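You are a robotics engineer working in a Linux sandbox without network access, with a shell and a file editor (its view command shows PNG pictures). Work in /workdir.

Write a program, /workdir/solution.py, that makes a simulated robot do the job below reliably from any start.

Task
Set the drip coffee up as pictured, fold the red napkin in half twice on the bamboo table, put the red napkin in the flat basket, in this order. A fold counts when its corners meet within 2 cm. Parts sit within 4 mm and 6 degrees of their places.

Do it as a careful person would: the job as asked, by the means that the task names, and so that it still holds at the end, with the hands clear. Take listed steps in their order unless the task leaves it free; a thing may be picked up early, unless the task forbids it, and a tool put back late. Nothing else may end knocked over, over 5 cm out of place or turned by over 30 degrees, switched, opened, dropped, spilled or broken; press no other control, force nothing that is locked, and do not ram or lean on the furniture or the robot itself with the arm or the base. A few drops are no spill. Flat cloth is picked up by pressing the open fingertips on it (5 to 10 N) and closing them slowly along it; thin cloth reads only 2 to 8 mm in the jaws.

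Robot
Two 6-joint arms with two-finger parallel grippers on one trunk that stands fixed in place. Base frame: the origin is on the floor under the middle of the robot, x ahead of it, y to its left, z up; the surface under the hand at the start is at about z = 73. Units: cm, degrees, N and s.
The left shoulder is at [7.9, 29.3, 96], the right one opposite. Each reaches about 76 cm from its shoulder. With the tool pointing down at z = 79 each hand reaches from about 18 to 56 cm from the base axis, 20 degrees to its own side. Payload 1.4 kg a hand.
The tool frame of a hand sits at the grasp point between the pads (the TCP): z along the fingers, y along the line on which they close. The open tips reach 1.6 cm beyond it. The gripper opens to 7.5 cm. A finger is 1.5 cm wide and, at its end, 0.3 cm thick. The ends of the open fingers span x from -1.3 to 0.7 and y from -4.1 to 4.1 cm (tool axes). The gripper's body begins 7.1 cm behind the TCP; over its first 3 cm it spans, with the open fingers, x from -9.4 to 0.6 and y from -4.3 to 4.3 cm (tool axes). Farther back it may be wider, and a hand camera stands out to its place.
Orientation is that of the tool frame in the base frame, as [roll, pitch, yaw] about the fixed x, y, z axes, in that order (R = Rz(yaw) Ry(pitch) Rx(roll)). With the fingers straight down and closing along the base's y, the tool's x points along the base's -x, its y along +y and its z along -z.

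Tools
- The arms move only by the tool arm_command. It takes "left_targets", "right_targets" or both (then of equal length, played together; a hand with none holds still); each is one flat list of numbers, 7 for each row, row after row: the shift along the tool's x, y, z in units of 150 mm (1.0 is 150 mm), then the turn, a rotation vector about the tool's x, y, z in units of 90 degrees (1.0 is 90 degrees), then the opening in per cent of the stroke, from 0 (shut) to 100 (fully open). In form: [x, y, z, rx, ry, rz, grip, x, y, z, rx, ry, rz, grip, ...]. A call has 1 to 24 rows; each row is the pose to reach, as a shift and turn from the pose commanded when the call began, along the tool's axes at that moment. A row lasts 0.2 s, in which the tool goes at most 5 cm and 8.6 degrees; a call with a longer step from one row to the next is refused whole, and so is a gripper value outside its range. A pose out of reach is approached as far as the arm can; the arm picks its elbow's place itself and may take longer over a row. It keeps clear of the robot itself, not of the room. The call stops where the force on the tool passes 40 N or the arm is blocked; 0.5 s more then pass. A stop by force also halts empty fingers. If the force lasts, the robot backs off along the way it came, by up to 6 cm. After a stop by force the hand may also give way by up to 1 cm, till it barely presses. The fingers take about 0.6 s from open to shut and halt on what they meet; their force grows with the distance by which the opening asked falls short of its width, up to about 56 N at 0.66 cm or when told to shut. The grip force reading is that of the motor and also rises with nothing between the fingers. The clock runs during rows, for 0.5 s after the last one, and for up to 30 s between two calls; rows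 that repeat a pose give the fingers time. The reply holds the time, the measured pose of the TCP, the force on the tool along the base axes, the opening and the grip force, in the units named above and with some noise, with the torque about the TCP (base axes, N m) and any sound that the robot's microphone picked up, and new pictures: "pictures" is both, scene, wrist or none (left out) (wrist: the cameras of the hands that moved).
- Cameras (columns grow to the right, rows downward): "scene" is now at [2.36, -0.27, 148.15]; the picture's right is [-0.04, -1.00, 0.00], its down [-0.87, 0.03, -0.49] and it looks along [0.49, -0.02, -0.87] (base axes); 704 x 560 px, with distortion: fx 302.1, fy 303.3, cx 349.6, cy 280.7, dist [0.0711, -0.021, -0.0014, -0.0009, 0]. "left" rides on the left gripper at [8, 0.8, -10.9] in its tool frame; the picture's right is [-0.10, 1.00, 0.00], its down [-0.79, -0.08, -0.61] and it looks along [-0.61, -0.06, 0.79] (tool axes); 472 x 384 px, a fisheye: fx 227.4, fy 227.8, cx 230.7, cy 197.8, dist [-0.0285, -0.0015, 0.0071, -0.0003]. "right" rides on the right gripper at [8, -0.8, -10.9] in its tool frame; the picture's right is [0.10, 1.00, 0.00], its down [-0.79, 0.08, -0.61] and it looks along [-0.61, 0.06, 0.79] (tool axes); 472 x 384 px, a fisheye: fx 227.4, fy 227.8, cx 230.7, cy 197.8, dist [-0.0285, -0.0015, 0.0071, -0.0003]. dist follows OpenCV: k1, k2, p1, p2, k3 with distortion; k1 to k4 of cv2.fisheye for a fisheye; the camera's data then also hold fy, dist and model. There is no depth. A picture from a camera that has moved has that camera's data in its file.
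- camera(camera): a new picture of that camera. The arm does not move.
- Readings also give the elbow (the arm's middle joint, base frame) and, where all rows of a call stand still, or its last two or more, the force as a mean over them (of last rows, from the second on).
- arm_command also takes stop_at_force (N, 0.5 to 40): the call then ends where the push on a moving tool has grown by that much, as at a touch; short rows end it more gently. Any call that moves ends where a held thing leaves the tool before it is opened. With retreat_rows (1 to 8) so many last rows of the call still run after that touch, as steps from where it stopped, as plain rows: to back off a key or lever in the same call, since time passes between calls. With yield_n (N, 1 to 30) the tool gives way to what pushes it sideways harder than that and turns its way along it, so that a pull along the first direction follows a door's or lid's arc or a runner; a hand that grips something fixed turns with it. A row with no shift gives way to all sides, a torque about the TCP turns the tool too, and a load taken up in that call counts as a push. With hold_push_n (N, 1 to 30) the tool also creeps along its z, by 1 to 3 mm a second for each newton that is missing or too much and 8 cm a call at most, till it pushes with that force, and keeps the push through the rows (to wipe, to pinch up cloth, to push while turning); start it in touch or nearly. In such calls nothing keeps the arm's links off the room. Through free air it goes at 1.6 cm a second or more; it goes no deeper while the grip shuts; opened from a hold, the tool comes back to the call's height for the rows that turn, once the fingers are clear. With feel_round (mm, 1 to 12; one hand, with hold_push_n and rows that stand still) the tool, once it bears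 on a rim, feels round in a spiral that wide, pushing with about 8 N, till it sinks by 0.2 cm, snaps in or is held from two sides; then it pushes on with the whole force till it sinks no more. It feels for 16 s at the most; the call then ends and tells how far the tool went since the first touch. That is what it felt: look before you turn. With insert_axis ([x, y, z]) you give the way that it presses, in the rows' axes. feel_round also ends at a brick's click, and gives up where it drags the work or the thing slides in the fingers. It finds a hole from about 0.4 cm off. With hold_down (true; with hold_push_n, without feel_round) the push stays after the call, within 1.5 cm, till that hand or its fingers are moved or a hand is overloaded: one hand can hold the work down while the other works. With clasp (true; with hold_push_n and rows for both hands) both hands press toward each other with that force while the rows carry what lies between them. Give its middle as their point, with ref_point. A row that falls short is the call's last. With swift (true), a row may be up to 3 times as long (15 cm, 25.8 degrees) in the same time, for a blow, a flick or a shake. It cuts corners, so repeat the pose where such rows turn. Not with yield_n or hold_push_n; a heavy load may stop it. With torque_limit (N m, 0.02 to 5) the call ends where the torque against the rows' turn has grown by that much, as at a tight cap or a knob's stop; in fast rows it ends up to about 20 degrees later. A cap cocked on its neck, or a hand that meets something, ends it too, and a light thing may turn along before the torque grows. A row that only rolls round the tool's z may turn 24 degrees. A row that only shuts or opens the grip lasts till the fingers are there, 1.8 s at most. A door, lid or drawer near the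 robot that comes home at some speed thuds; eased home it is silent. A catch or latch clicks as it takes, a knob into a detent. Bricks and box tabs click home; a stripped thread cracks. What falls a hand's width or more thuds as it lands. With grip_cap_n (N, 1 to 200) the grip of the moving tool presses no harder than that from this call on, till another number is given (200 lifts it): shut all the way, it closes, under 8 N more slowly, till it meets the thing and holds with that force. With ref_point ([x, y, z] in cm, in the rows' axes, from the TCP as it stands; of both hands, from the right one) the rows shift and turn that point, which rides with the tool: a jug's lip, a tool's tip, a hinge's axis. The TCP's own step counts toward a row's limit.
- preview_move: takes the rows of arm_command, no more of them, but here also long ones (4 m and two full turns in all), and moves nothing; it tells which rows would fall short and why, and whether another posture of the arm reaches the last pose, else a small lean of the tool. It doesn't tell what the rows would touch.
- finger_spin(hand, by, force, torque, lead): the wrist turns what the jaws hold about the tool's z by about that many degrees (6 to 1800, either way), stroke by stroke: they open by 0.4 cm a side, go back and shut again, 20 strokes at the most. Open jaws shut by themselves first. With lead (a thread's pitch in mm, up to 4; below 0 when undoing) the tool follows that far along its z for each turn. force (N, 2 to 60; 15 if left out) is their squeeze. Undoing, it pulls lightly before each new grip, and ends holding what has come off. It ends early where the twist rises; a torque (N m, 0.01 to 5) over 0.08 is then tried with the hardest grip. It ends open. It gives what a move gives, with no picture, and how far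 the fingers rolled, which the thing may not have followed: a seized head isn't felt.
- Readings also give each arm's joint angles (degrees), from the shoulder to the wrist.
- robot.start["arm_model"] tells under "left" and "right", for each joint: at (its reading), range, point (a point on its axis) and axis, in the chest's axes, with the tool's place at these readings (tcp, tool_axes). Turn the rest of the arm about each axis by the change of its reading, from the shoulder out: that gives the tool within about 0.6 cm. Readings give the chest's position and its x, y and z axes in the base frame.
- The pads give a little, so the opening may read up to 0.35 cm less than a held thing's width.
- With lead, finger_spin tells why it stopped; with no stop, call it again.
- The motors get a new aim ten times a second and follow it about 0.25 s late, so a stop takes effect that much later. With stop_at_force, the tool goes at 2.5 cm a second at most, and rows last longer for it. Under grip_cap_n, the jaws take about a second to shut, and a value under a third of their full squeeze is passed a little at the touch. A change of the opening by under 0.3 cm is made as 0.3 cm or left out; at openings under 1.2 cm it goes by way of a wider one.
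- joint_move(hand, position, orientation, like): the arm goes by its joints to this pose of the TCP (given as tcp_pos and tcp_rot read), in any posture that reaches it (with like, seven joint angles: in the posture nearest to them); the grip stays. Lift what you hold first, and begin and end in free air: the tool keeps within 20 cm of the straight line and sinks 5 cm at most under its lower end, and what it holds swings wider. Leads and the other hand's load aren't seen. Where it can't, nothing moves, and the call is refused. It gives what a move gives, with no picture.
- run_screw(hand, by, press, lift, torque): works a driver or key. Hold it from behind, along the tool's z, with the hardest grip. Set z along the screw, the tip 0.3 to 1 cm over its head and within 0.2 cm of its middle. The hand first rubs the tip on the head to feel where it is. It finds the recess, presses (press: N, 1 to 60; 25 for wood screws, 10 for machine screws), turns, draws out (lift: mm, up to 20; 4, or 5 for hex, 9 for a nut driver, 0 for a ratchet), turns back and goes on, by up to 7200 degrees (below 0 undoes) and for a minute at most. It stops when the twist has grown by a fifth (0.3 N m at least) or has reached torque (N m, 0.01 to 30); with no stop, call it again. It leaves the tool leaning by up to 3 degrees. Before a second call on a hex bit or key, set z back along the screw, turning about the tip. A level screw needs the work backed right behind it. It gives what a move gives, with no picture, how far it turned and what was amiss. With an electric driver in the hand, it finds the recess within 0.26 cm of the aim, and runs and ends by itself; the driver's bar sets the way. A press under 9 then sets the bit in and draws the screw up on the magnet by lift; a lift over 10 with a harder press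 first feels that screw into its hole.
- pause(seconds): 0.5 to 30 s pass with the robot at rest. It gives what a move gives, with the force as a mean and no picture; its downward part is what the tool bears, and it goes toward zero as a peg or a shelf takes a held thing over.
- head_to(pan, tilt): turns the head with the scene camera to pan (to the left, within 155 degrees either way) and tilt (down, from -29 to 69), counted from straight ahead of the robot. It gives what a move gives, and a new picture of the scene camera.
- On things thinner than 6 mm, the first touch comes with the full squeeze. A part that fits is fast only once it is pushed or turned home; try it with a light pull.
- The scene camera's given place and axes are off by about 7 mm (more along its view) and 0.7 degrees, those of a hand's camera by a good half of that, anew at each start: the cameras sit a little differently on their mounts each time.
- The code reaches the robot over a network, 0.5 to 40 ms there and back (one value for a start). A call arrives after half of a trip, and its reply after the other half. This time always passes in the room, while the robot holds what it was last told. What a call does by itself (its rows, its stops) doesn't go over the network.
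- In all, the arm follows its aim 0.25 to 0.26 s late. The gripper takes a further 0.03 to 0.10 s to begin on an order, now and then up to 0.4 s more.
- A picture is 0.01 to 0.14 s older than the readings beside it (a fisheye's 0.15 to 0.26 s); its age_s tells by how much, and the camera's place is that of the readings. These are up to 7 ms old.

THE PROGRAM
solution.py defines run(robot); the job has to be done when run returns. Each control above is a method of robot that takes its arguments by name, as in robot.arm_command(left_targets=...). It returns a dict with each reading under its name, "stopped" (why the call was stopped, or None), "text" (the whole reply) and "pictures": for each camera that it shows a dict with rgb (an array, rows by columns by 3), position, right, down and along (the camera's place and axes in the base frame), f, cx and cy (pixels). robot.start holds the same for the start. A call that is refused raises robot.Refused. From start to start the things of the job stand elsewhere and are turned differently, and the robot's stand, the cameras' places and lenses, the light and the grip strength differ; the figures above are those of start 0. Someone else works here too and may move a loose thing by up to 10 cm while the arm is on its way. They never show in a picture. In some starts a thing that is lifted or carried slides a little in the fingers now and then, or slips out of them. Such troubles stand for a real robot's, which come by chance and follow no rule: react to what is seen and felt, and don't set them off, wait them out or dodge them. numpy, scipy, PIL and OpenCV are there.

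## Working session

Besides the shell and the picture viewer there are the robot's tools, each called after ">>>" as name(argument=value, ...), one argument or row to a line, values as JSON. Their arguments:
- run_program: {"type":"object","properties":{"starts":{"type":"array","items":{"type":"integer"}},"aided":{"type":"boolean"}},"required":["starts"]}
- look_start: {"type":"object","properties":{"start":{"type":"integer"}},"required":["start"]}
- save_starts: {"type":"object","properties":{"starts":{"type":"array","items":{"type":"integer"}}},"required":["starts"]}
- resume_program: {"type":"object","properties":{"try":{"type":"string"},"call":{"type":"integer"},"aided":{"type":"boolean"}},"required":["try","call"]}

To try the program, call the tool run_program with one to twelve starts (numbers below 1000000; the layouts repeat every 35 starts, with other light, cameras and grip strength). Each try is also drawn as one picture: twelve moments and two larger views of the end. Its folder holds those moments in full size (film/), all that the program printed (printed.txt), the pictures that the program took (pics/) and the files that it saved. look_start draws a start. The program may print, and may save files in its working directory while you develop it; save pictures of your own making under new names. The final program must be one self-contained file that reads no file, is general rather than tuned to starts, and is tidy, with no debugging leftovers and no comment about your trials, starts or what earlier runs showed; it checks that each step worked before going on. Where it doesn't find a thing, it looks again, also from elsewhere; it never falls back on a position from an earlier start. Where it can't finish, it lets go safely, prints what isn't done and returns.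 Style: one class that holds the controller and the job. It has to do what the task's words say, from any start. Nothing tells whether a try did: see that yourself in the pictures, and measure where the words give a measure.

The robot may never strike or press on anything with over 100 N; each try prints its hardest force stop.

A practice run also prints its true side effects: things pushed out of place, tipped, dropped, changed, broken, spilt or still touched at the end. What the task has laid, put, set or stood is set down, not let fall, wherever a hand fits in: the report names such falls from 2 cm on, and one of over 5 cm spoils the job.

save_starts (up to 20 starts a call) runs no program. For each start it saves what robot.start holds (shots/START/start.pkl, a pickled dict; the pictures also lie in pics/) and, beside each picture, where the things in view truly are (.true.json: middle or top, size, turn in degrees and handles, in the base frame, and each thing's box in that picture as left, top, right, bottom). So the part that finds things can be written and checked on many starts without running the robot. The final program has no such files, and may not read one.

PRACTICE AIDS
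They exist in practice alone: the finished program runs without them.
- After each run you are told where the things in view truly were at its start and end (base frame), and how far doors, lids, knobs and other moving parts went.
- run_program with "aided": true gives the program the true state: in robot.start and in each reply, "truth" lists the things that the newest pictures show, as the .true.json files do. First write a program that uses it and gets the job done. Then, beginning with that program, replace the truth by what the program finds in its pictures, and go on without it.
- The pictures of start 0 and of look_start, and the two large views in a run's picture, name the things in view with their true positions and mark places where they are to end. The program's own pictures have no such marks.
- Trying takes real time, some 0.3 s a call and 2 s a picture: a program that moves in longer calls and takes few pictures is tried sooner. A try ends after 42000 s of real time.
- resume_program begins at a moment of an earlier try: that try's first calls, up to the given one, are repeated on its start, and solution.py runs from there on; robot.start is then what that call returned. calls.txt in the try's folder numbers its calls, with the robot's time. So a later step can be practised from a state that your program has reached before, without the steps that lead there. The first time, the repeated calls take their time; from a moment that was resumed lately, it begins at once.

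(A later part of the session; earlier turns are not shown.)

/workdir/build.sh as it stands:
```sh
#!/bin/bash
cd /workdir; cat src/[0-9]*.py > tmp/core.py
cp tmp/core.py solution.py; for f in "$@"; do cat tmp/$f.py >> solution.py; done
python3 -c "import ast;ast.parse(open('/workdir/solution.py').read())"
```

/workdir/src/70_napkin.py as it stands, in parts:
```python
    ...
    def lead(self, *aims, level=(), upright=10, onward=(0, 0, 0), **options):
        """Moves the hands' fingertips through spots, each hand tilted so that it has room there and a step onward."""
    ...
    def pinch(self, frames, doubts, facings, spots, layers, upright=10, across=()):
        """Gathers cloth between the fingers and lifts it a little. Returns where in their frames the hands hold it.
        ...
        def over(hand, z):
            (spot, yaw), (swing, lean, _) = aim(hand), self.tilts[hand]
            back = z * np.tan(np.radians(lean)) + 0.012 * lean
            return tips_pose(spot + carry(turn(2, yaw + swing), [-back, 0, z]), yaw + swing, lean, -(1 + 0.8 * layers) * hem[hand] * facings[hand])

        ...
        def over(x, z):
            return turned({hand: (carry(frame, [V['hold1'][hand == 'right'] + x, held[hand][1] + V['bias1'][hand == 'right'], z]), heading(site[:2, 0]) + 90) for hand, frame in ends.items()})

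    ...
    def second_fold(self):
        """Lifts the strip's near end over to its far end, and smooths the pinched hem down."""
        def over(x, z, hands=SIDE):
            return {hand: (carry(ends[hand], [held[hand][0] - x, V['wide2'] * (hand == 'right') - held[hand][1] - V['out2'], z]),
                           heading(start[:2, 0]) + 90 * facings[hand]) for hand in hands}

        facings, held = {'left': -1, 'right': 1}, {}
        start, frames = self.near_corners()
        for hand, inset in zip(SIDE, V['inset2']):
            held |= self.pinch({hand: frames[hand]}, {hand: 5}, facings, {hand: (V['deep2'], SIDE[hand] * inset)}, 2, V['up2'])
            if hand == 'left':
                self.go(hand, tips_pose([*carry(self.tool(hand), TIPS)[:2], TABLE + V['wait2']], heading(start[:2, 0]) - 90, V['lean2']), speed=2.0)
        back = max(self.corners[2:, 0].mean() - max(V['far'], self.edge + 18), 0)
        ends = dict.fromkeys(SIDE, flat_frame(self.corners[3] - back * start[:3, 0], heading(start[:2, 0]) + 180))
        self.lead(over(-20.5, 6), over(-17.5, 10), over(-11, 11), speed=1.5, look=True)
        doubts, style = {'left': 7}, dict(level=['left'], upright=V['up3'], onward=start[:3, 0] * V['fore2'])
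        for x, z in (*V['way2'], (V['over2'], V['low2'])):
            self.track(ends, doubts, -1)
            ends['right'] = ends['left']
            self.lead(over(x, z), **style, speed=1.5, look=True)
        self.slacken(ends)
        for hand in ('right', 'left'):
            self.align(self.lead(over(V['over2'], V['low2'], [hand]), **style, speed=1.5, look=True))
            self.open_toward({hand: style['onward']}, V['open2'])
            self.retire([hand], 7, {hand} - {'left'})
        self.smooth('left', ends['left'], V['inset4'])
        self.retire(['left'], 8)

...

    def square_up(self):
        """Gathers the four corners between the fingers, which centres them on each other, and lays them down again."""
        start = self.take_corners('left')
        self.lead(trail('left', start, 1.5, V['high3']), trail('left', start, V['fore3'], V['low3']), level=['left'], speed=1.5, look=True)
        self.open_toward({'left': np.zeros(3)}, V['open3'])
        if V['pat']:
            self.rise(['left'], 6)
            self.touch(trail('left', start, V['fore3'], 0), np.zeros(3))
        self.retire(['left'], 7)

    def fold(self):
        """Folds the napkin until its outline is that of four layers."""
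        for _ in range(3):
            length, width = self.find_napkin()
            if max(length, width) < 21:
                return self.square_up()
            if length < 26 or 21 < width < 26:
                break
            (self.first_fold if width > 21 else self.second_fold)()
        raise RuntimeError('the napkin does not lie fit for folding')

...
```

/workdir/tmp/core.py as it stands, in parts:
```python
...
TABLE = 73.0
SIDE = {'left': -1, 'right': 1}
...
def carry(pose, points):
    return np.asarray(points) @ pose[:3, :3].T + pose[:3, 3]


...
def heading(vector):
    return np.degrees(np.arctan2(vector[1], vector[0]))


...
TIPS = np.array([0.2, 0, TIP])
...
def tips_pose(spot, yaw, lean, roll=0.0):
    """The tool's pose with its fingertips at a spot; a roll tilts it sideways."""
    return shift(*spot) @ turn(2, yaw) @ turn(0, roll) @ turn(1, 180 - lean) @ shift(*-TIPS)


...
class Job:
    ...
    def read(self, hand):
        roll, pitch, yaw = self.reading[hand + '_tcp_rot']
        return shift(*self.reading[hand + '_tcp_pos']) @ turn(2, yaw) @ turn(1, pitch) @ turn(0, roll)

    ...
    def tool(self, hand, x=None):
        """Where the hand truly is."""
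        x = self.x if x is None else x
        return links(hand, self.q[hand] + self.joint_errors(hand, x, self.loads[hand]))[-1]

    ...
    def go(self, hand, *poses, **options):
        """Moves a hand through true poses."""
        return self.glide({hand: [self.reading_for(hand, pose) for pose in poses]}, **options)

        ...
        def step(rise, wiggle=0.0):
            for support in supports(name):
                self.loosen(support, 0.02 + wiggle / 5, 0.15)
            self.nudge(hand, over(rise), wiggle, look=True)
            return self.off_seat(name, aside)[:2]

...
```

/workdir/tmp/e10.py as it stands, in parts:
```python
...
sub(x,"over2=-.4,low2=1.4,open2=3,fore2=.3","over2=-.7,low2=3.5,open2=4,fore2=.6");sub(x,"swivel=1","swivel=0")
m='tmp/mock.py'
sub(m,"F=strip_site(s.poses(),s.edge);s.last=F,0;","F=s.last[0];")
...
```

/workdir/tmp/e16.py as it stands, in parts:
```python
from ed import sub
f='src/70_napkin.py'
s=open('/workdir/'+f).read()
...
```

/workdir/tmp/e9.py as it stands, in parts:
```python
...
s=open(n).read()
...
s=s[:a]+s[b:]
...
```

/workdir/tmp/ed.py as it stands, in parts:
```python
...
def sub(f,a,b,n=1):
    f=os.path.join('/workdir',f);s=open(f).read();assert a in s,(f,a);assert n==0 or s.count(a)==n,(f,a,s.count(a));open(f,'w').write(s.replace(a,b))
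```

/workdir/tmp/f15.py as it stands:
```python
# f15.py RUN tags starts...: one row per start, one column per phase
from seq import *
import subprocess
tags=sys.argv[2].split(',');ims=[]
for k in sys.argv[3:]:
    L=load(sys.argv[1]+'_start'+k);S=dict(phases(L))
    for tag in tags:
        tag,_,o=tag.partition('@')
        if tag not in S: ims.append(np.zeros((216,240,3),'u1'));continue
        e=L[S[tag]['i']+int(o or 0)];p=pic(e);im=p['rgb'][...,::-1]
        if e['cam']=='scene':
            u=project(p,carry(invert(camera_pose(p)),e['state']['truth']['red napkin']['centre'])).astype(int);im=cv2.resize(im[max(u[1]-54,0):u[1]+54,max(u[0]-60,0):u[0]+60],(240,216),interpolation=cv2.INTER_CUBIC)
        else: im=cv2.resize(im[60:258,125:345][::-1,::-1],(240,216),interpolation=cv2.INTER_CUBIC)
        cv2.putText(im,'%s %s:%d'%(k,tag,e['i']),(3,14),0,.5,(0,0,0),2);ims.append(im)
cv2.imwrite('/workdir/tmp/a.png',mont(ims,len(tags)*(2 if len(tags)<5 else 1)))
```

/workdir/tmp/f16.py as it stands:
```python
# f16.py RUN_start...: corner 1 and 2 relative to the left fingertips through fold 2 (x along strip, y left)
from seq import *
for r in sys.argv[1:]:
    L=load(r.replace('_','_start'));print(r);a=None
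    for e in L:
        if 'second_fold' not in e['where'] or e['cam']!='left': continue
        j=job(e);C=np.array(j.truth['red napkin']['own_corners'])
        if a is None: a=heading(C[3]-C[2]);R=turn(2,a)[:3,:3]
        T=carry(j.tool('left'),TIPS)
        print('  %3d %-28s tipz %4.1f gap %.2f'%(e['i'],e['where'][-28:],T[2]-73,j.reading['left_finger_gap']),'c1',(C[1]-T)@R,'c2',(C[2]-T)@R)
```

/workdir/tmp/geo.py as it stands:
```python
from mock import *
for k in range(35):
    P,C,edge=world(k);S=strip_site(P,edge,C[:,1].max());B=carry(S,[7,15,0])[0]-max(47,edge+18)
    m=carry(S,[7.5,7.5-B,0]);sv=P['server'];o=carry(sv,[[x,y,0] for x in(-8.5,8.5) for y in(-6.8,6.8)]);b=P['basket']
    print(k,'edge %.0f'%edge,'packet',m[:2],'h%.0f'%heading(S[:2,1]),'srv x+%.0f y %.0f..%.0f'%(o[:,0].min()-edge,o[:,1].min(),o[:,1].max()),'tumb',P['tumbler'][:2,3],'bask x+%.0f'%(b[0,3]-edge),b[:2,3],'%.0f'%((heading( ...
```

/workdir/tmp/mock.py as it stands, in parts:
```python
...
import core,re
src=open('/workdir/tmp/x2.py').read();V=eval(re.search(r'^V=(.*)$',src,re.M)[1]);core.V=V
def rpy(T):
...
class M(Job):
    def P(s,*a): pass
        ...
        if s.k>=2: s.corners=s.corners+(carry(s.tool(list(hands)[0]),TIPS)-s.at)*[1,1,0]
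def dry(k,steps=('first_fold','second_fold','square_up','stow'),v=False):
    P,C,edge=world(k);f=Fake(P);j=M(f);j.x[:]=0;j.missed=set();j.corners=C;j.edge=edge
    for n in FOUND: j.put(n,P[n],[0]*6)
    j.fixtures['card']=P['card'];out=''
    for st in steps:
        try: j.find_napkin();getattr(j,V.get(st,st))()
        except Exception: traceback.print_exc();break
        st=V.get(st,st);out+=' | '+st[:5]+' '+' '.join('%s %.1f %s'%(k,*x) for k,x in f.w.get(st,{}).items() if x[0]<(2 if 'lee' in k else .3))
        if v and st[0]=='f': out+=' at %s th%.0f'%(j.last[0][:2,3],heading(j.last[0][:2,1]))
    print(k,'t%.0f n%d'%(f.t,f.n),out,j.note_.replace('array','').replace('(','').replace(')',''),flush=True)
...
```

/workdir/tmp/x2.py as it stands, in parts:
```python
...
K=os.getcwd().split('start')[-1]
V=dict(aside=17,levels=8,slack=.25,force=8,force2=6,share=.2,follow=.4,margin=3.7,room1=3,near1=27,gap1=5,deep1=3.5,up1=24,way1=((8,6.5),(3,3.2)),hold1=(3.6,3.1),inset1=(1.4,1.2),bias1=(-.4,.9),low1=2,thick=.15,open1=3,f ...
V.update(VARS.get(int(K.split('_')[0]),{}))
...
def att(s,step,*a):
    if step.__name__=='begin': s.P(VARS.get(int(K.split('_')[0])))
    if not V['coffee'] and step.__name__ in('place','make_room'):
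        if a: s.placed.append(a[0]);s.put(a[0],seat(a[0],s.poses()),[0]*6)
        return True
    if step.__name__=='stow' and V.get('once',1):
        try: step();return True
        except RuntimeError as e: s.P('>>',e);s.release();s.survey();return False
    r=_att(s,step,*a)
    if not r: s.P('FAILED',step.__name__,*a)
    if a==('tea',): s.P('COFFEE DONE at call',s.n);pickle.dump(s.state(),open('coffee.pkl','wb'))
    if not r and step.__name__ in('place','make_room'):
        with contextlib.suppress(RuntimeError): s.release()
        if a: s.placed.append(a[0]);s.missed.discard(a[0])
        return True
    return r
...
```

```bash
cd /workdir/tmp; sed -i "s/ or e\['cam'\]!='left'//; s/print('  %3d %-28s/print(e['cam'][0],'  %3d %-28s/" f16.py; python3 f16.py 042_858 041_808 041_838 042_853 042_849 042_874| grep -v -e smooth -e retire | awk '/^0/{n=0} {n++} n==1||(n>4&&n<15)' | cut -c1-120; python3 f15.py 042 pinl@-2,pinl@-1,pinl,pinl@1,pinl@4,pinl@7 858 853 849 874
```

```text
042_858
l   121 d_fold>pinch>pressed>pressed tipz  0.0 gap 5.03 c1 [0.3  1.78 0.37] c2 [-0.65  2.76  0.07]
l   122 second_fold>pinch            tipz  0.1 gap 0.18 c1 [0.2  1.09 0.12] c2 [-0.04  1.44  1.12]
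l   123 second_fold>pinch>rise       tipz  1.2 gap 0.17 c1 [0.22 1.11 0.05] c2 [-0.23  2.    0.65]
r   124 second_fold>pinch>travel     tipz  1.4 gap 0.17 c1 [ 0.16  0.89 -0.41] c2 [-0.24  2.08  0.39]
r   125 second_fold>pinch            tipz  1.4 gap 0.17 c1 [ 0.16  0.89 -0.41] c2 [-0.24  2.08  0.39]
r   126 second_fold>pinch            tipz  1.4 gap 0.17 c1 [ 0.15  0.89 -0.41] c2 [-0.25  2.08  0.39]
r   127 d_fold>pinch>pressed>pressed tipz  1.4 gap 0.17 c1 [ 0.15  0.89 -0.41] c2 [-0.25  2.07  0.39]
r   128 second_fold>pinch            tipz  1.4 gap 0.17 c1 [ 0.14  0.89 -0.41] c2 [-3.02  2.57 -1.01]
r   129 second_fold>pinch>rise       tipz  1.4 gap 0.17 c1 [ 0.14  0.89 -0.41] c2 [-3.13  2.48 -1.11]
l   130 second_fold>lead             tipz 11.1 gap 0.17 c1 [ 0.14  0.99 -0.27] c2 [ -1.93  -9.51 -10.17]
041_808
l    38 d_fold>pinch>pressed>pressed tipz  0.1 gap 4.96 c1 [ 0.44 -1.19  0.06] c2 [-0.24  2.64 -0.04]
l    39 second_fold>pinch            tipz  0.3 gap 0.15 c1 [ 0.61 -1.41  1.05] c2 [1.89 1.24 0.55]
l    40 second_fold>pinch>rise       tipz  1.5 gap 0.15 c1 [ 0.6  -1.4   0.96] c2 [0.67 2.02 0.66]
r    41 second_fold>pinch>travel     tipz  1.4 gap 0.15 c1 [ 0.61 -0.7   1.71] c2 [1.25 1.74 0.41]
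r    42 second_fold>pinch            tipz  1.4 gap 0.15 c1 [ 0.61 -0.7   1.71] c2 [1.25 1.74 0.41]
r    43 second_fold>pinch            tipz  1.4 gap 0.15 c1 [ 0.62 -0.7   1.72] c2 [1.16 1.75 0.42]
r    44 d_fold>pinch>pressed>pressed tipz  1.4 gap 0.15 c1 [ 0.62 -0.7   1.72] c2 [1.16 1.75 0.42]
r    45 second_fold>pinch            tipz  1.4 gap 0.15 c1 [ 0.69 -0.65  1.72] c2 [1.23 1.8  0.52]
r    46 second_fold>pinch>rise       tipz  1.4 gap 0.15 c1 [ 0.69 -0.65  1.72] c2 [1.32 1.69 0.42]
l    47 second_fold>lead             tipz 10.9 gap 0.15 c1 [ 0.56 -1.05  1.67] c2 [-1.43 -1.58 -8.93]
041_838
l    38 d_fold>pinch>pressed>pressed tipz  0.2 gap 5.00 c1 [0.3  1.89 0.29] c2 [-0.33  2.39 -0.11]
l    39 second_fold>pinch            tipz  0.3 gap 0.61 c1 [-0.18  0.96  0.22] c2 [-0.18  1.56  0.32]
l    40 second_fold>pinch>rise       tipz  1.6 gap 0.18 c1 [-0.32  1.    0.17] c2 [0.6  1.76 0.57]
r    41 second_fold>pinch>travel     tipz  1.5 gap 0.18 c1 [-0.55  2.05  0.33] c2 [ 0.45  2.   -0.17]
r    42 second_fold>pinch            tipz  1.5 gap 0.18 c1 [-0.55  2.05  0.33] c2 [ 0.45  2.   -0.17]
r    43 second_fold>pinch            tipz  1.5 gap 0.18 c1 [-0.56  2.04  0.34] c2 [ 0.45  1.99 -0.16]
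r    44 d_fold>pinch>pressed>pressed tipz  1.5 gap 0.18 c1 [-0.56  2.04  0.35] c2 [ 0.35  2.   -0.15]
r    45 second_fold>pinch            tipz  1.4 gap 0.18 c1 [-0.56  2.03  0.36] c2 [ 0.23  1.91 -0.14]
r    46 second_fold>pinch>rise       tipz  1.4 gap 0.18 c1 [-0.56  2.03  0.36] c2 [ 0.33  1.89 -0.14]
l    47 second_fold>lead             tipz 10.9 gap 0.18 c1 [-0.55  1.84  0.02] c2 [ -5.76  -4.44 -10.18]
042_853
l   118 d_fold>pinch>pressed>pressed tipz  0.0 gap 4.95 c1 [-0.44  2.74  1.17] c2 [-1.8   3.62  0.17]
l   119 second_fold>pinch            tipz  0.1 gap 0.20 c1 [-0.86  2.27  1.64] c2 [-0.91  1.97  1.94]
l   120 second_fold>pinch>rise       tipz  1.7 gap 0.20 c1 [-0.88  2.32  1.72] c2 [-0.94  2.03  1.92]
r   121 second_fold>pinch>travel     tipz  1.4 gap 0.20 c1 [-0.92  2.8   0.7 ] c2 [-0.96  2.61  1.  ]
r   122 second_fold>pinch            tipz  1.4 gap 0.20 c1 [-0.92  2.8   0.71] c2 [-0.96  2.61  1.01]
r   123 second_fold>pinch            tipz  1.4 gap 0.20 c1 [-0.93  2.79  0.71] c2 [-0.97  2.6   1.01]
r   124 d_fold>pinch>pressed>pressed tipz  1.4 gap 0.20 c1 [-0.94  2.79  0.71] c2 [-0.97  2.6   1.01]
r   125 second_fold>pinch            tipz  1.4 gap 0.20 c1 [-0.94  2.79  0.71] c2 [-0.97  2.6   1.01]
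r   126 second_fold>pinch>rise       tipz  1.4 gap 0.20 c1 [-0.94  2.79  0.71] c2 [-0.97  2.6   1.01]
l   127 second_fold>lead             tipz 11.2 gap 0.20 c1 [-0.71  2.52  0.94] c2 [-0.75  2.33  1.24]
042_849
l   122 d_fold>pinch>pressed>pressed tipz  0.1 gap 5.04 c1 [-0.41  0.32  1.33] c2 [-1.01  2.06  0.03]
l   123 second_fold>pinch            tipz  0.1 gap 0.24 c1 [-0.75 -0.56  2.58] c2 [-0.34  1.7  -0.02]
l   124 second_fold>pinch>rise       tipz  0.6 gap 0.24 c1 [-0.62 -0.65  2.5 ] c2 [-0.29  1.73 -0.  ]
r   125 second_fold>pinch>travel     tipz  1.2 gap 0.24 c1 [-0.43  0.58  2.21] c2 [-0.4   1.29 -1.19]
r   126 second_fold>pinch            tipz  1.2 gap 0.24 c1 [-0.43  0.58  2.3 ] c2 [-0.4   1.29 -1.2 ]
r   127 second_fold>pinch            tipz  1.2 gap 0.24 c1 [-0.43  0.58  2.3 ] c2 [-0.4   1.29 -1.1 ]
r   128 d_fold>pinch>pressed>pressed tipz  1.2 gap 0.24 c1 [-0.44  0.58  2.29] c2 [-0.41  1.28 -1.11]
r   129 second_fold>pinch            tipz  1.2 gap 0.24 c1 [-0.44  0.57  2.29] c2 [-0.41  1.27 -1.11]
r   130 second_fold>pinch>rise       tipz  1.2 gap 0.24 c1 [-0.44  0.57  2.29] c2 [-0.41  1.27 -1.11]
l   131 second_fold>lead             tipz 11.1 gap 0.24 c1 [-0.41  0.14  2.43] c2 [-0.38  1.45 -0.77]
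042_874
l   120 d_fold>pinch>pressed>pressed tipz  0.1 gap 5.00 c1 [0.59 4.91 0.03] c2 [-1.37  4.12  0.03]
l   121 second_fold>pinch            tipz  0.1 gap 0.18 c1 [-0.99  3.42  1.87] c2 [-0.74  3.69  0.07]
l   122 second_fold>pinch>rise       tipz  1.5 gap 0.18 c1 [-0.95  3.36  1.69] c2 [-0.81  3.64 -0.11]
r   123 second_fold>pinch>travel     tipz  1.5 gap 0.16 c1 [-1.33  3.41  0.69] c2 [-1.35  2.7  -1.01]
r   124 second_fold>pinch            tipz  1.5 gap 0.16 c1 [-1.32  3.41  0.69] c2 [-1.34  2.7  -1.01]
r   125 second_fold>pinch            tipz  1.5 gap 0.16 c1 [-1.33  3.4   0.69] c2 [-1.34  2.69 -1.01]
r   126 d_fold>pinch>pressed>pressed tipz  1.5 gap 0.16 c1 [-1.33  3.39  0.7 ] c2 [-1.34  2.68 -1.  ]
r   127 second_fold>pinch            tipz  1.5 gap 0.16 c1 [-1.31  3.38  0.7 ] c2 [-1.32  2.67 -1.  ]
r   128 second_fold>pinch>rise       tipz  1.5 gap 0.16 c1 [-1.3   3.38  0.71] c2 [-1.32  2.67 -0.99]
l   129 second_fold>lead             tipz 11.5 gap 0.16 c1 [-1.09  3.57 -0.06] c2 [-1.15  3.18 -1.66]
```

View /workdir/tmp/a.png

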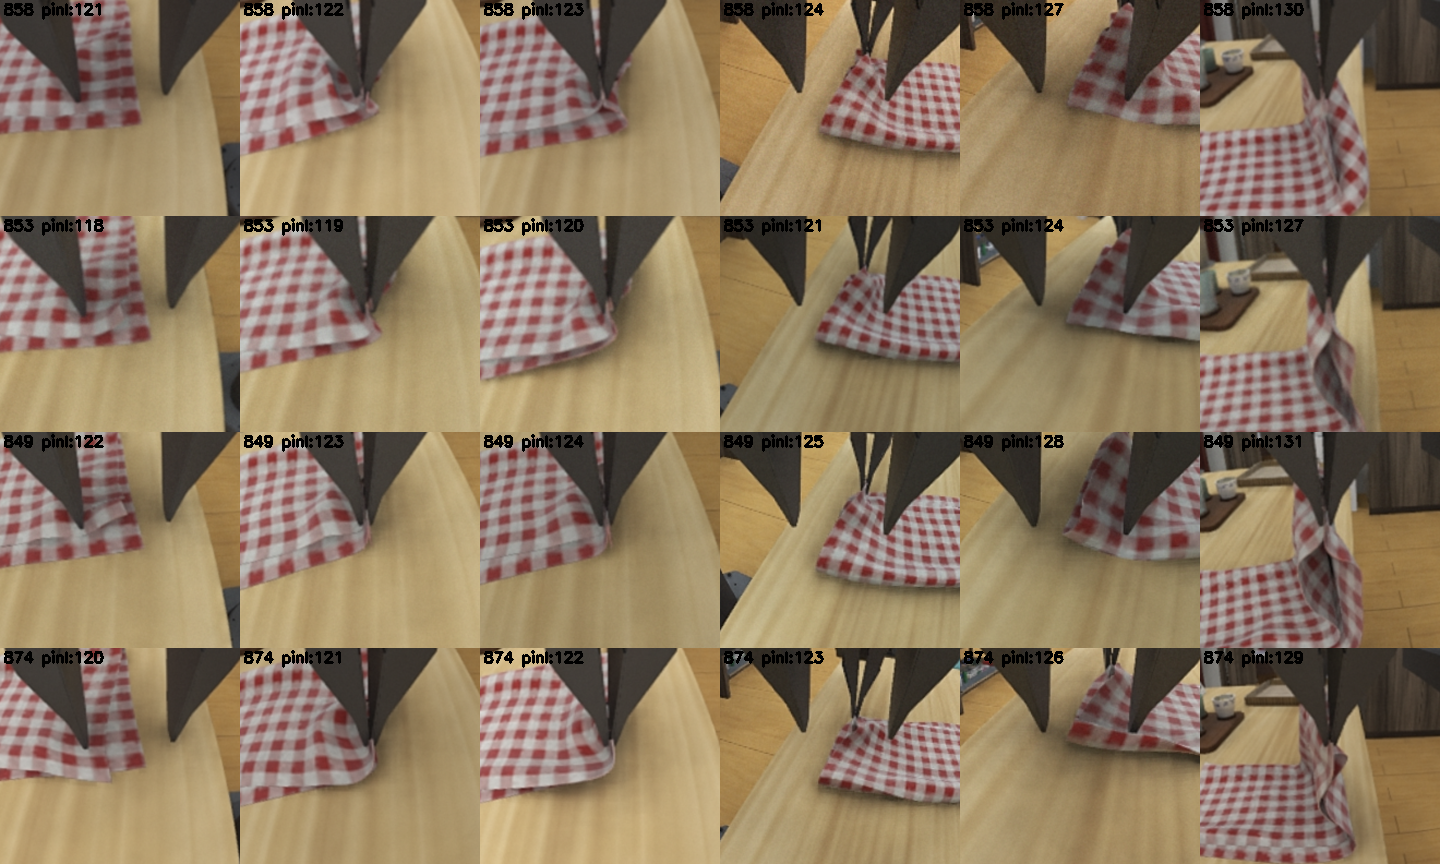

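```bash
cd /workdir/tmp; python3 geo.py 2>&1 | head -40; cat ed.py
```

```text
0 edge 25 packet [40. 16.] h10 srv x+23 y -14..3 tumb [55. -2.] bask x+19 [ 44. -31.] -1
1 edge 30 packet [41.  6.] h10 srv x+24 y -30..-11 tumb [ 61. -16.] bask x+18 [ 48. -43.] -1
2 edge 30 packet [41. 15.] h10 srv x+24 y -14..4 tumb [61. -1.] bask x+16 [ 45. -33.] -9
3 edge 30 packet [41.  6.] h10 srv x+24 y -23..-4 tumb [ 61. -10.] bask x+24 [ 54. -38.] -2
4 edge 30 packet [41. 14.] h10 srv x+30 y -14..4 tumb [67. -1.] bask x+16 [ 46. -33.] 5
5 edge 35 packet [46.  4.] h10 srv x+27 y -25..-5 tumb [ 70. -11.] bask x+19 [ 54. -43.] 0
6 edge 25 packet [40.  2.] h10 srv x+24 y -32..-14 tumb [ 56. -19.] bask x+18 [ 43. -47.] 5
7 edge 20 packet [40.  2.] h10 srv x+23 y -35..-14 tumb [ 51. -21.] bask x+16 [ 36. -48.] -1
8 edge 20 packet [40.  5.] h10 srv x+23 y -25..-6 tumb [ 50. -12.] bask x+18 [ 38. -38.] -3
9 edge 35 packet [46.  4.] h10 srv x+23 y -32..-16 tumb [ 64. -20.] bask x+19 [ 54. -48.] -4
10 edge 30 packet [41. 14.] h10 srv x+27 y -16..4 tumb [66. -2.] bask x+16 [ 46. -33.] -2
11 edge 25 packet [40. 14.] h10 srv x+23 y -17..2 tumb [55. -4.] bask x+17 [ 42. -33.] 2
12 edge 30 packet [41.  6.] h10 srv x+24 y -27..-9 tumb [ 61. -14.] bask x+16 [ 46. -42.] 0
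13 edge 30 packet [41. 16.] h10 srv x+21 y -13..4 tumb [58. -1.] bask x+20 [ 50. -29.] 0
14 edge 30 packet [41.  6.] h10 srv x+23 y -22..-6 tumb [ 60. -10.] bask x+21 [ 51. -38.] -3
15 edge 30 packet [41. 16.] h10 srv x+24 y -13..5 tumb [61. -1.] bask x+25 [ 55. -33.] 2
16 edge 35 packet [46.  4.] h10 srv x+23 y -34..-16 tumb [ 66. -21.] bask x+20 [ 54. -48.] 7
17 edge 35 packet [46.  4.] h10 srv x+24 y -30..-13 tumb [ 66. -18.] bask x+16 [ 51. -43.] 4
18 edge 35 packet [46. 10.] h10 srv x+24 y -20..0 tumb [66. -6.] bask x+17 [ 52. -33.] 2
19 edge 25 packet [40.  6.] h10 srv x+31 y -23..-5 tumb [ 62. -10.] bask x+16 [ 41. -37.] 0
20 edge 25 packet [40. 12.] h10 srv x+23 y -18..-0 tumb [54. -5.] bask x+13 [ 38. -33.] -1
21 edge 30 packet [41.  6.] h10 srv x+23 y -24..-6 tumb [ 60. -11.] bask x+18 [ 48. -42.] 5
22 edge 35 packet [46. 12.] h10 srv x+22 y -17..1 tumb [65. -5.] bask x+19 [ 54. -33.] -2
23 edge 30 packet [41.  6.] h10 srv x+26 y -31..-16 tumb [ 61. -24.] bask x+21 [ 51. -47.] 3
24 edge 35 packet [46.  4.] h10 srv x+23 y -29..-9 tumb [ 65. -16.] bask x+23 [ 58. -43.] 3
25 edge 35 packet [46. 10.] h10 srv x+23 y -20..-2 tumb [65. -7.] bask x+18 [ 52. -38.] 7
26 edge 25 packet [40.  3.] h10 srv x+23 y -27..-10 tumb [ 55. -15.] bask x+19 [ 44. -43.] 2
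27 edge 35 packet [46.  4.] h10 srv x+25 y -30..-13 tumb [ 66. -25.] bask x+21 [ 55. -42.] 2
28 edge 30 packet [41. 18.] h10 srv x+24 y -12..7 tumb [61. -6.] bask x+30 [ 60. -28.] 8
29 edge 20 packet [40.  4.] h10 srv x+24 y -26..-9 tumb [ 50. -14.] bask x+20 [ 39. -43.] 1
30 edge 35 packet [46.  5.] h10 srv x+24 y -24..-6 tumb [ 66. -12.] bask x+18 [ 53. -37.] -2
31 edge 35 packet [46.  4.] h10 srv x+26 y -25..-7 tumb [ 68. -12.] bask x+18 [ 52. -42.] -2
32 edge 30 packet [41.  7.] h10 srv x+26 y -22..-4 tumb [64. -9.] bask x+16 [ 46. -37.] 0
33 edge 25 packet [40.  2.] h10 srv x+29 y -30..-13 tumb [ 61. -18.] bask x+17 [ 41. -43.] 5
34 edge 30 packet [41.  7.] h10 srv x+24 y -22..-5 tumb [ 60. -10.] bask x+17 [ 46. -38.] -4
import os
def sub(f,a,b,n=1):
    f=os.path.join('/workdir',f);s=open(f).read();assert a in s,(f,a);assert n==0 or s.count(a)==n,(f,a,s.count(a));open(f,'w').write(s.replace(a,b))
```

```bash
cd /workdir; cp -r src tmp/src_v16; cd tmp; cat > e.py <<'E'
from ed import sub
f='src/70_napkin.py'
sub(f,"""        for hand, inset in zip(SIDE, V['inset2']):
            held |= self.pinch({hand: frames[hand]}, {hand: 5}, facings, {hand: (V['deep2'], SIDE[hand] * inset)}, 2, V['up2'])
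            if hand == 'left':
                self.go(hand, tips_pose([*carry(self.tool(hand), TIPS)[:2], TABLE + V['wait2']], heading(start[:2, 0]) - 90, V['lean2']), speed=2.0)
""","""        for hand in list(SIDE)[::V['order']]:
            held |= self.pinch({hand: frames[hand]}, {hand: 5}, facings, {hand: (V['deep2'], SIDE[hand] * V['inset2'][hand == 'right'])}, 2, V['up2'])
            if len(held) == 1:
                self.go(hand, tips_pose([*carry(self.tool(hand), TIPS)[:2], TABLE + V['wait2']], heading(start[:2, 0]) + 90 * facings[hand], V['lean2']), speed=2.0)
""")
sub(f,"self.lead(over(-20.5, 6), over(-17.5, 10), over(-11, 11), speed=1.5, look=True)","self.lead(over(-21.5, 6), speed=1.5, look=True)\n        self.lead(over(-17.5, 10), over(-11, 11), speed=1.5, look=True)")
sub(f,"return self.square_up()","return")
a=open('/workdir/'+f).read();i=a.index('    def square_up');k=a.index('    def fold(');open('/workdir/'+f,'w').write(a[:i]+a[k:])
sub('tmp/x2.py',"coffee=1,cap=860)","coffee=0,cap=860,order=1,stow=0)")
sub('tmp/x2.py',"    if step.__name__=='stow' and V.get('once',1):","    if step.__name__=='stow' and not V['stow']: raise KeyboardInterrupt('end')\n    if step.__name__=='fold' and not V['coffee']:\n        try: step();return True\n        except RuntimeError as e: s.P('>>',e);raise KeyboardInterrupt('end')\n    if step.__name__=='stow' and V.get('once',1):")
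sub('tmp/mock.py',"'square_up','stow'","'stow'")
E
python3 e.py; cd ..; ./build.sh dbg vars x2; cd tmp; python3 mock.py 'inset2=(4.3,1.0)' 0 1 5 8; python3 mock.py 'inset2=(4.3,1.0)' order=-1 0 1 5 8
```

```text
0 t126 n59  | first  at [43. 24.] th10 | secon   p[[0,21,0],[0,21,0]] [[-8,26,0],[21,20,0]] p[[0,13,0]] p[[-0,13,0]] [[-16,44,8]] [[0,22,0]] t[[0,4,0]]
1 t123 n59  | first llee -0.1 pinch>travel at [48. 15.] th10 | secon   p[[0,21,0],[-5,25,0]] [[-9,27,0],[6,21,0]] p[[0,13,0]] p[[0,13,0]] [[-1,47,-1]] [[0,22,0]] t[[0,4,0]]
5 t122 n59  | first  at [53. 13.] th10 | secon   p[[0,21,0],[0,21,0]] [[-20,39,-0],[9,32,0]] p[[0,13,0]] p[[0,13,0]] [[-0,48,-0]] [[0,22,0]] t[[0,4,0]]
8 t126 n59  | first  at [41. 13.] th10 | secon rclr -3.8 lead  p[[-5,7,0],[-0,8,0]] [[4,14,-0],[-7,3,0]] p[[0,13,0]] p[[-0,13,0]] [[34,41,-11]] [[-0,22,0]] t[[0,4,0]]
0 t126 n59  | first  at [43. 24.] th10 | secon   p[[0,21,0],[0,21,0]] [[-8,26,0],[21,20,0]] p[[0,13,0]] p[[0,13,0]] [[-16,44,8]] [[0,22,0]] t[[0,4,0]]
1 t123 n59  | first llee -0.1 pinch>travel at [48. 15.] th10 | secon   p[[0,21,0],[-5,25,0]] [[-9,27,0],[6,21,0]] p[[0,13,0]] p[[0,13,0]] [[-1,47,-1]] [[0,22,0]] t[[0,4,0]]
5 t122 n59  | first  at [53. 13.] th10 | secon   p[[0,21,0],[0,21,0]] [[-20,39,-0],[9,32,0]] p[[0,13,0]] p[[0,13,0]] [[-0,48,-0]] [[-0,22,0]] t[[0,4,0]]
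8 t126 n59  | first  at [41. 13.] th10 | secon rclr -3.8 lead  p[[-5,7,0],[-0,8,0]] [[4,14,-0],[-7,3,0]] p[[0,13,0]] p[[0,13,0]] [[34,41,-11]] [[0,22,0]] t[[0,4,0]]Traceback (most recent call last):
  File "/workdir/tmp/mock.py", line 63, in dry
    try: j.find_napkin();getattr(j,V.get(st,st))()
                         ~~~~~~~^^^^^^^^^^^^^^^^
TypeError: attribute name must be string, not 'int'
Traceback (most recent call last):
  File "/workdir/tmp/mock.py", line 63, in dry
    try: j.find_napkin();getattr(j,V.get(st,st))()
                         ~~~~~~~^^^^^^^^^^^^^^^^
TypeError: attribute name must be string, not 'int'
Traceback (most recent call last):
  File "/workdir/tmp/mock.py", line 63, in dry
    try: j.find_napkin();getattr(j,V.get(st,st))()
                         ~~~~~~~^^^^^^^^^^^^^^^^
TypeError: attribute name must be string, not 'int'
Traceback (most recent call last):
  File "/workdir/tmp/mock.py", line 63, in dry
    try: j.find_napkin();getattr(j,V.get(st,st))()
                         ~~~~~~~^^^^^^^^^^^^^^^^
TypeError: attribute name must be string, not 'int'
Traceback (most recent call last):
  File "/workdir/tmp/mock.py", line 63, in dry
    try: j.find_napkin();getattr(j,V.get(st,st))()
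                         ~~~~~~~^^^^^^^^^^^^^^^^
TypeError: attribute name must be string, not 'int'
Traceback (most recent call last):
  File "/workdir/tmp/mock.py", line 63, in dry
    try: j.find_napkin();getattr(j,V.get(st,st))()
                         ~~~~~~~^^^^^^^^^^^^^^^^
TypeError: attribute name must be string, not 'int'
Traceback (most recent call last):
  File "/workdir/tmp/mock.py", line 63, in dry
    try: j.find_napkin();getattr(j,V.get(st,st))()
                         ~~~~~~~^^^^^^^^^^^^^^^^
TypeError: attribute name must be string, not 'int'
Traceback (most recent call last):
  File "/workdir/tmp/mock.py", line 63, in dry
    try: j.find_napkin();getattr(j,V.get(st,st))()
                         ~~~~~~~^^^^^^^^^^^^^^^^
TypeError: attribute name must be string, not 'int'
```

```bash
cd /workdir/tmp; sed -i "s/V.get(st,st)/st/g" mock.py; python3 mock.py 'inset2=(2.4,1.2)' 8 7; python3 mock.py 'inset2=(4.3,1.0)' order=-1 7 8 29 6 33 19
```

```text
8 t184 n83  | first  at [41. 13.] th10 | secon  | stow   p[[-5,7,0],[-0,8,0]] [[4,14,-0],[-7,3,0]] p[[1,13,0]] p[[0,13,0]] [[-30,45,-2]] [[0,22,0]] t[[0,4,0]] sw[30. -8.] p[[-0,10,0]] [[-0,10,0]]
7 t198 n89  | first  at [41. 10.] th10 | secon  | stow   t[[2,7,0],[-2,7,0]] p[[-0,11,0],[-0,11,0]] [[-18,16,0],[8,3,0]] p[[1,13,0]] p[[0,13,0]] [[-23,45,-10]] [[0,22,0]] t[[0,4,0]] sw[30. -8.] p[[-0,10,0]] [[-0,10,0]]
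7 t198 n89  | first  at [41. 10.] th10 | secon  | stow   t[[2,7,0],[-2,7,0]] p[[-0,11,0],[-0,11,0]] [[-18,16,0],[8,3,0]] p[[0,13,0]] p[[0,13,0]] [[-21,46,-19]] [[-0,22,0]] t[[0,4,0]] sw[30. -8.] p[[-0,10,0]] [[-0,10,0]]
8 t186 n83  | first  at [41. 13.] th10 | secon rclr -3.8 lead | stow   p[[-5,7,0],[-0,8,0]] [[4,14,-0],[-7,3,0]] p[[0,13,0]] p[[0,13,0]] [[34,41,-11]] [[0,22,0]] t[[0,4,0]] sw[30. -8.] p[[-0,10,0]] [[-0,10,0]]
29 t198 n90  | first  at [41. 12.] th10 | secon  | stow   t[[2,7,-0],[-2,7,0]] p[[0,10,0],[0,10,0]] [[1,13,0],[-8,3,0]] p[[0,13,0]] p[[0,13,0]] [[-26,48,-3]] [[0,22,0]] t[[0,4,0]] sw[30. -8.] p[[-0,10,0]] [[-0,10,0]]
6 t185 n83  | first  at [43. 10.] th10 | secon  | stow   p[[0,14,0],[0,14,0]] [[-15,20,0],[5,9,0]] p[[0,13,0]] p[[0,13,0]] [[-7,45,-11]] [[0,22,0]] t[[0,4,0]] sw[35. -8.] p[[-0,10,0]] [[-0,10,0]]
33 t184 n83  | first  at [43. 10.] th10 | secon  | stow   p[[-0,14,0],[-0,14,0]] [[-15,20,0],[5,9,0]] p[[0,13,0]] p[[0,13,0]] [[-0,48,0]] [[-0,22,0]] t[[0,4,0]] sw[35. -8.] p[[-0,10,0]] [[-0,10,0]]
19 t182 n83  | first  at [43. 14.] th10 | secon  | stow   p[[0,13,0],[0,13,0]] [[-11,19,0],[2,10,0]] p[[0,13,0]] p[[0,13,0]] [[-0,48,0]] [[-0,22,0]] t[[0,4,0]] sw[35. -8.] p[[-0,10,0]] [[-0,10,0]]
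```

```bash
cd /workdir; cat > tmp/vars.py <<'E'

B0=dict(inset2=(4.3,1.0),deep2=3.5,bias1=(-.4,.5),inset4=1.3)
A=B0|dict(hold1=(3.3,1.8));B=B0|dict(inset1=(1.4,5.5),hold1=(3.3,2.8));D=B0|dict(inset1=(1.4,3.5),hold1=(3.3,2.3));R=dict(order=-1)
VARS={875:A,878:A|R,879:A,885:A|R,888:B,889:B|R,890:B,893:B|R,894:D,897:D|R,900:D,903:D|R}
E
./build.sh dbg vars x2
```

```text
(no output)
```

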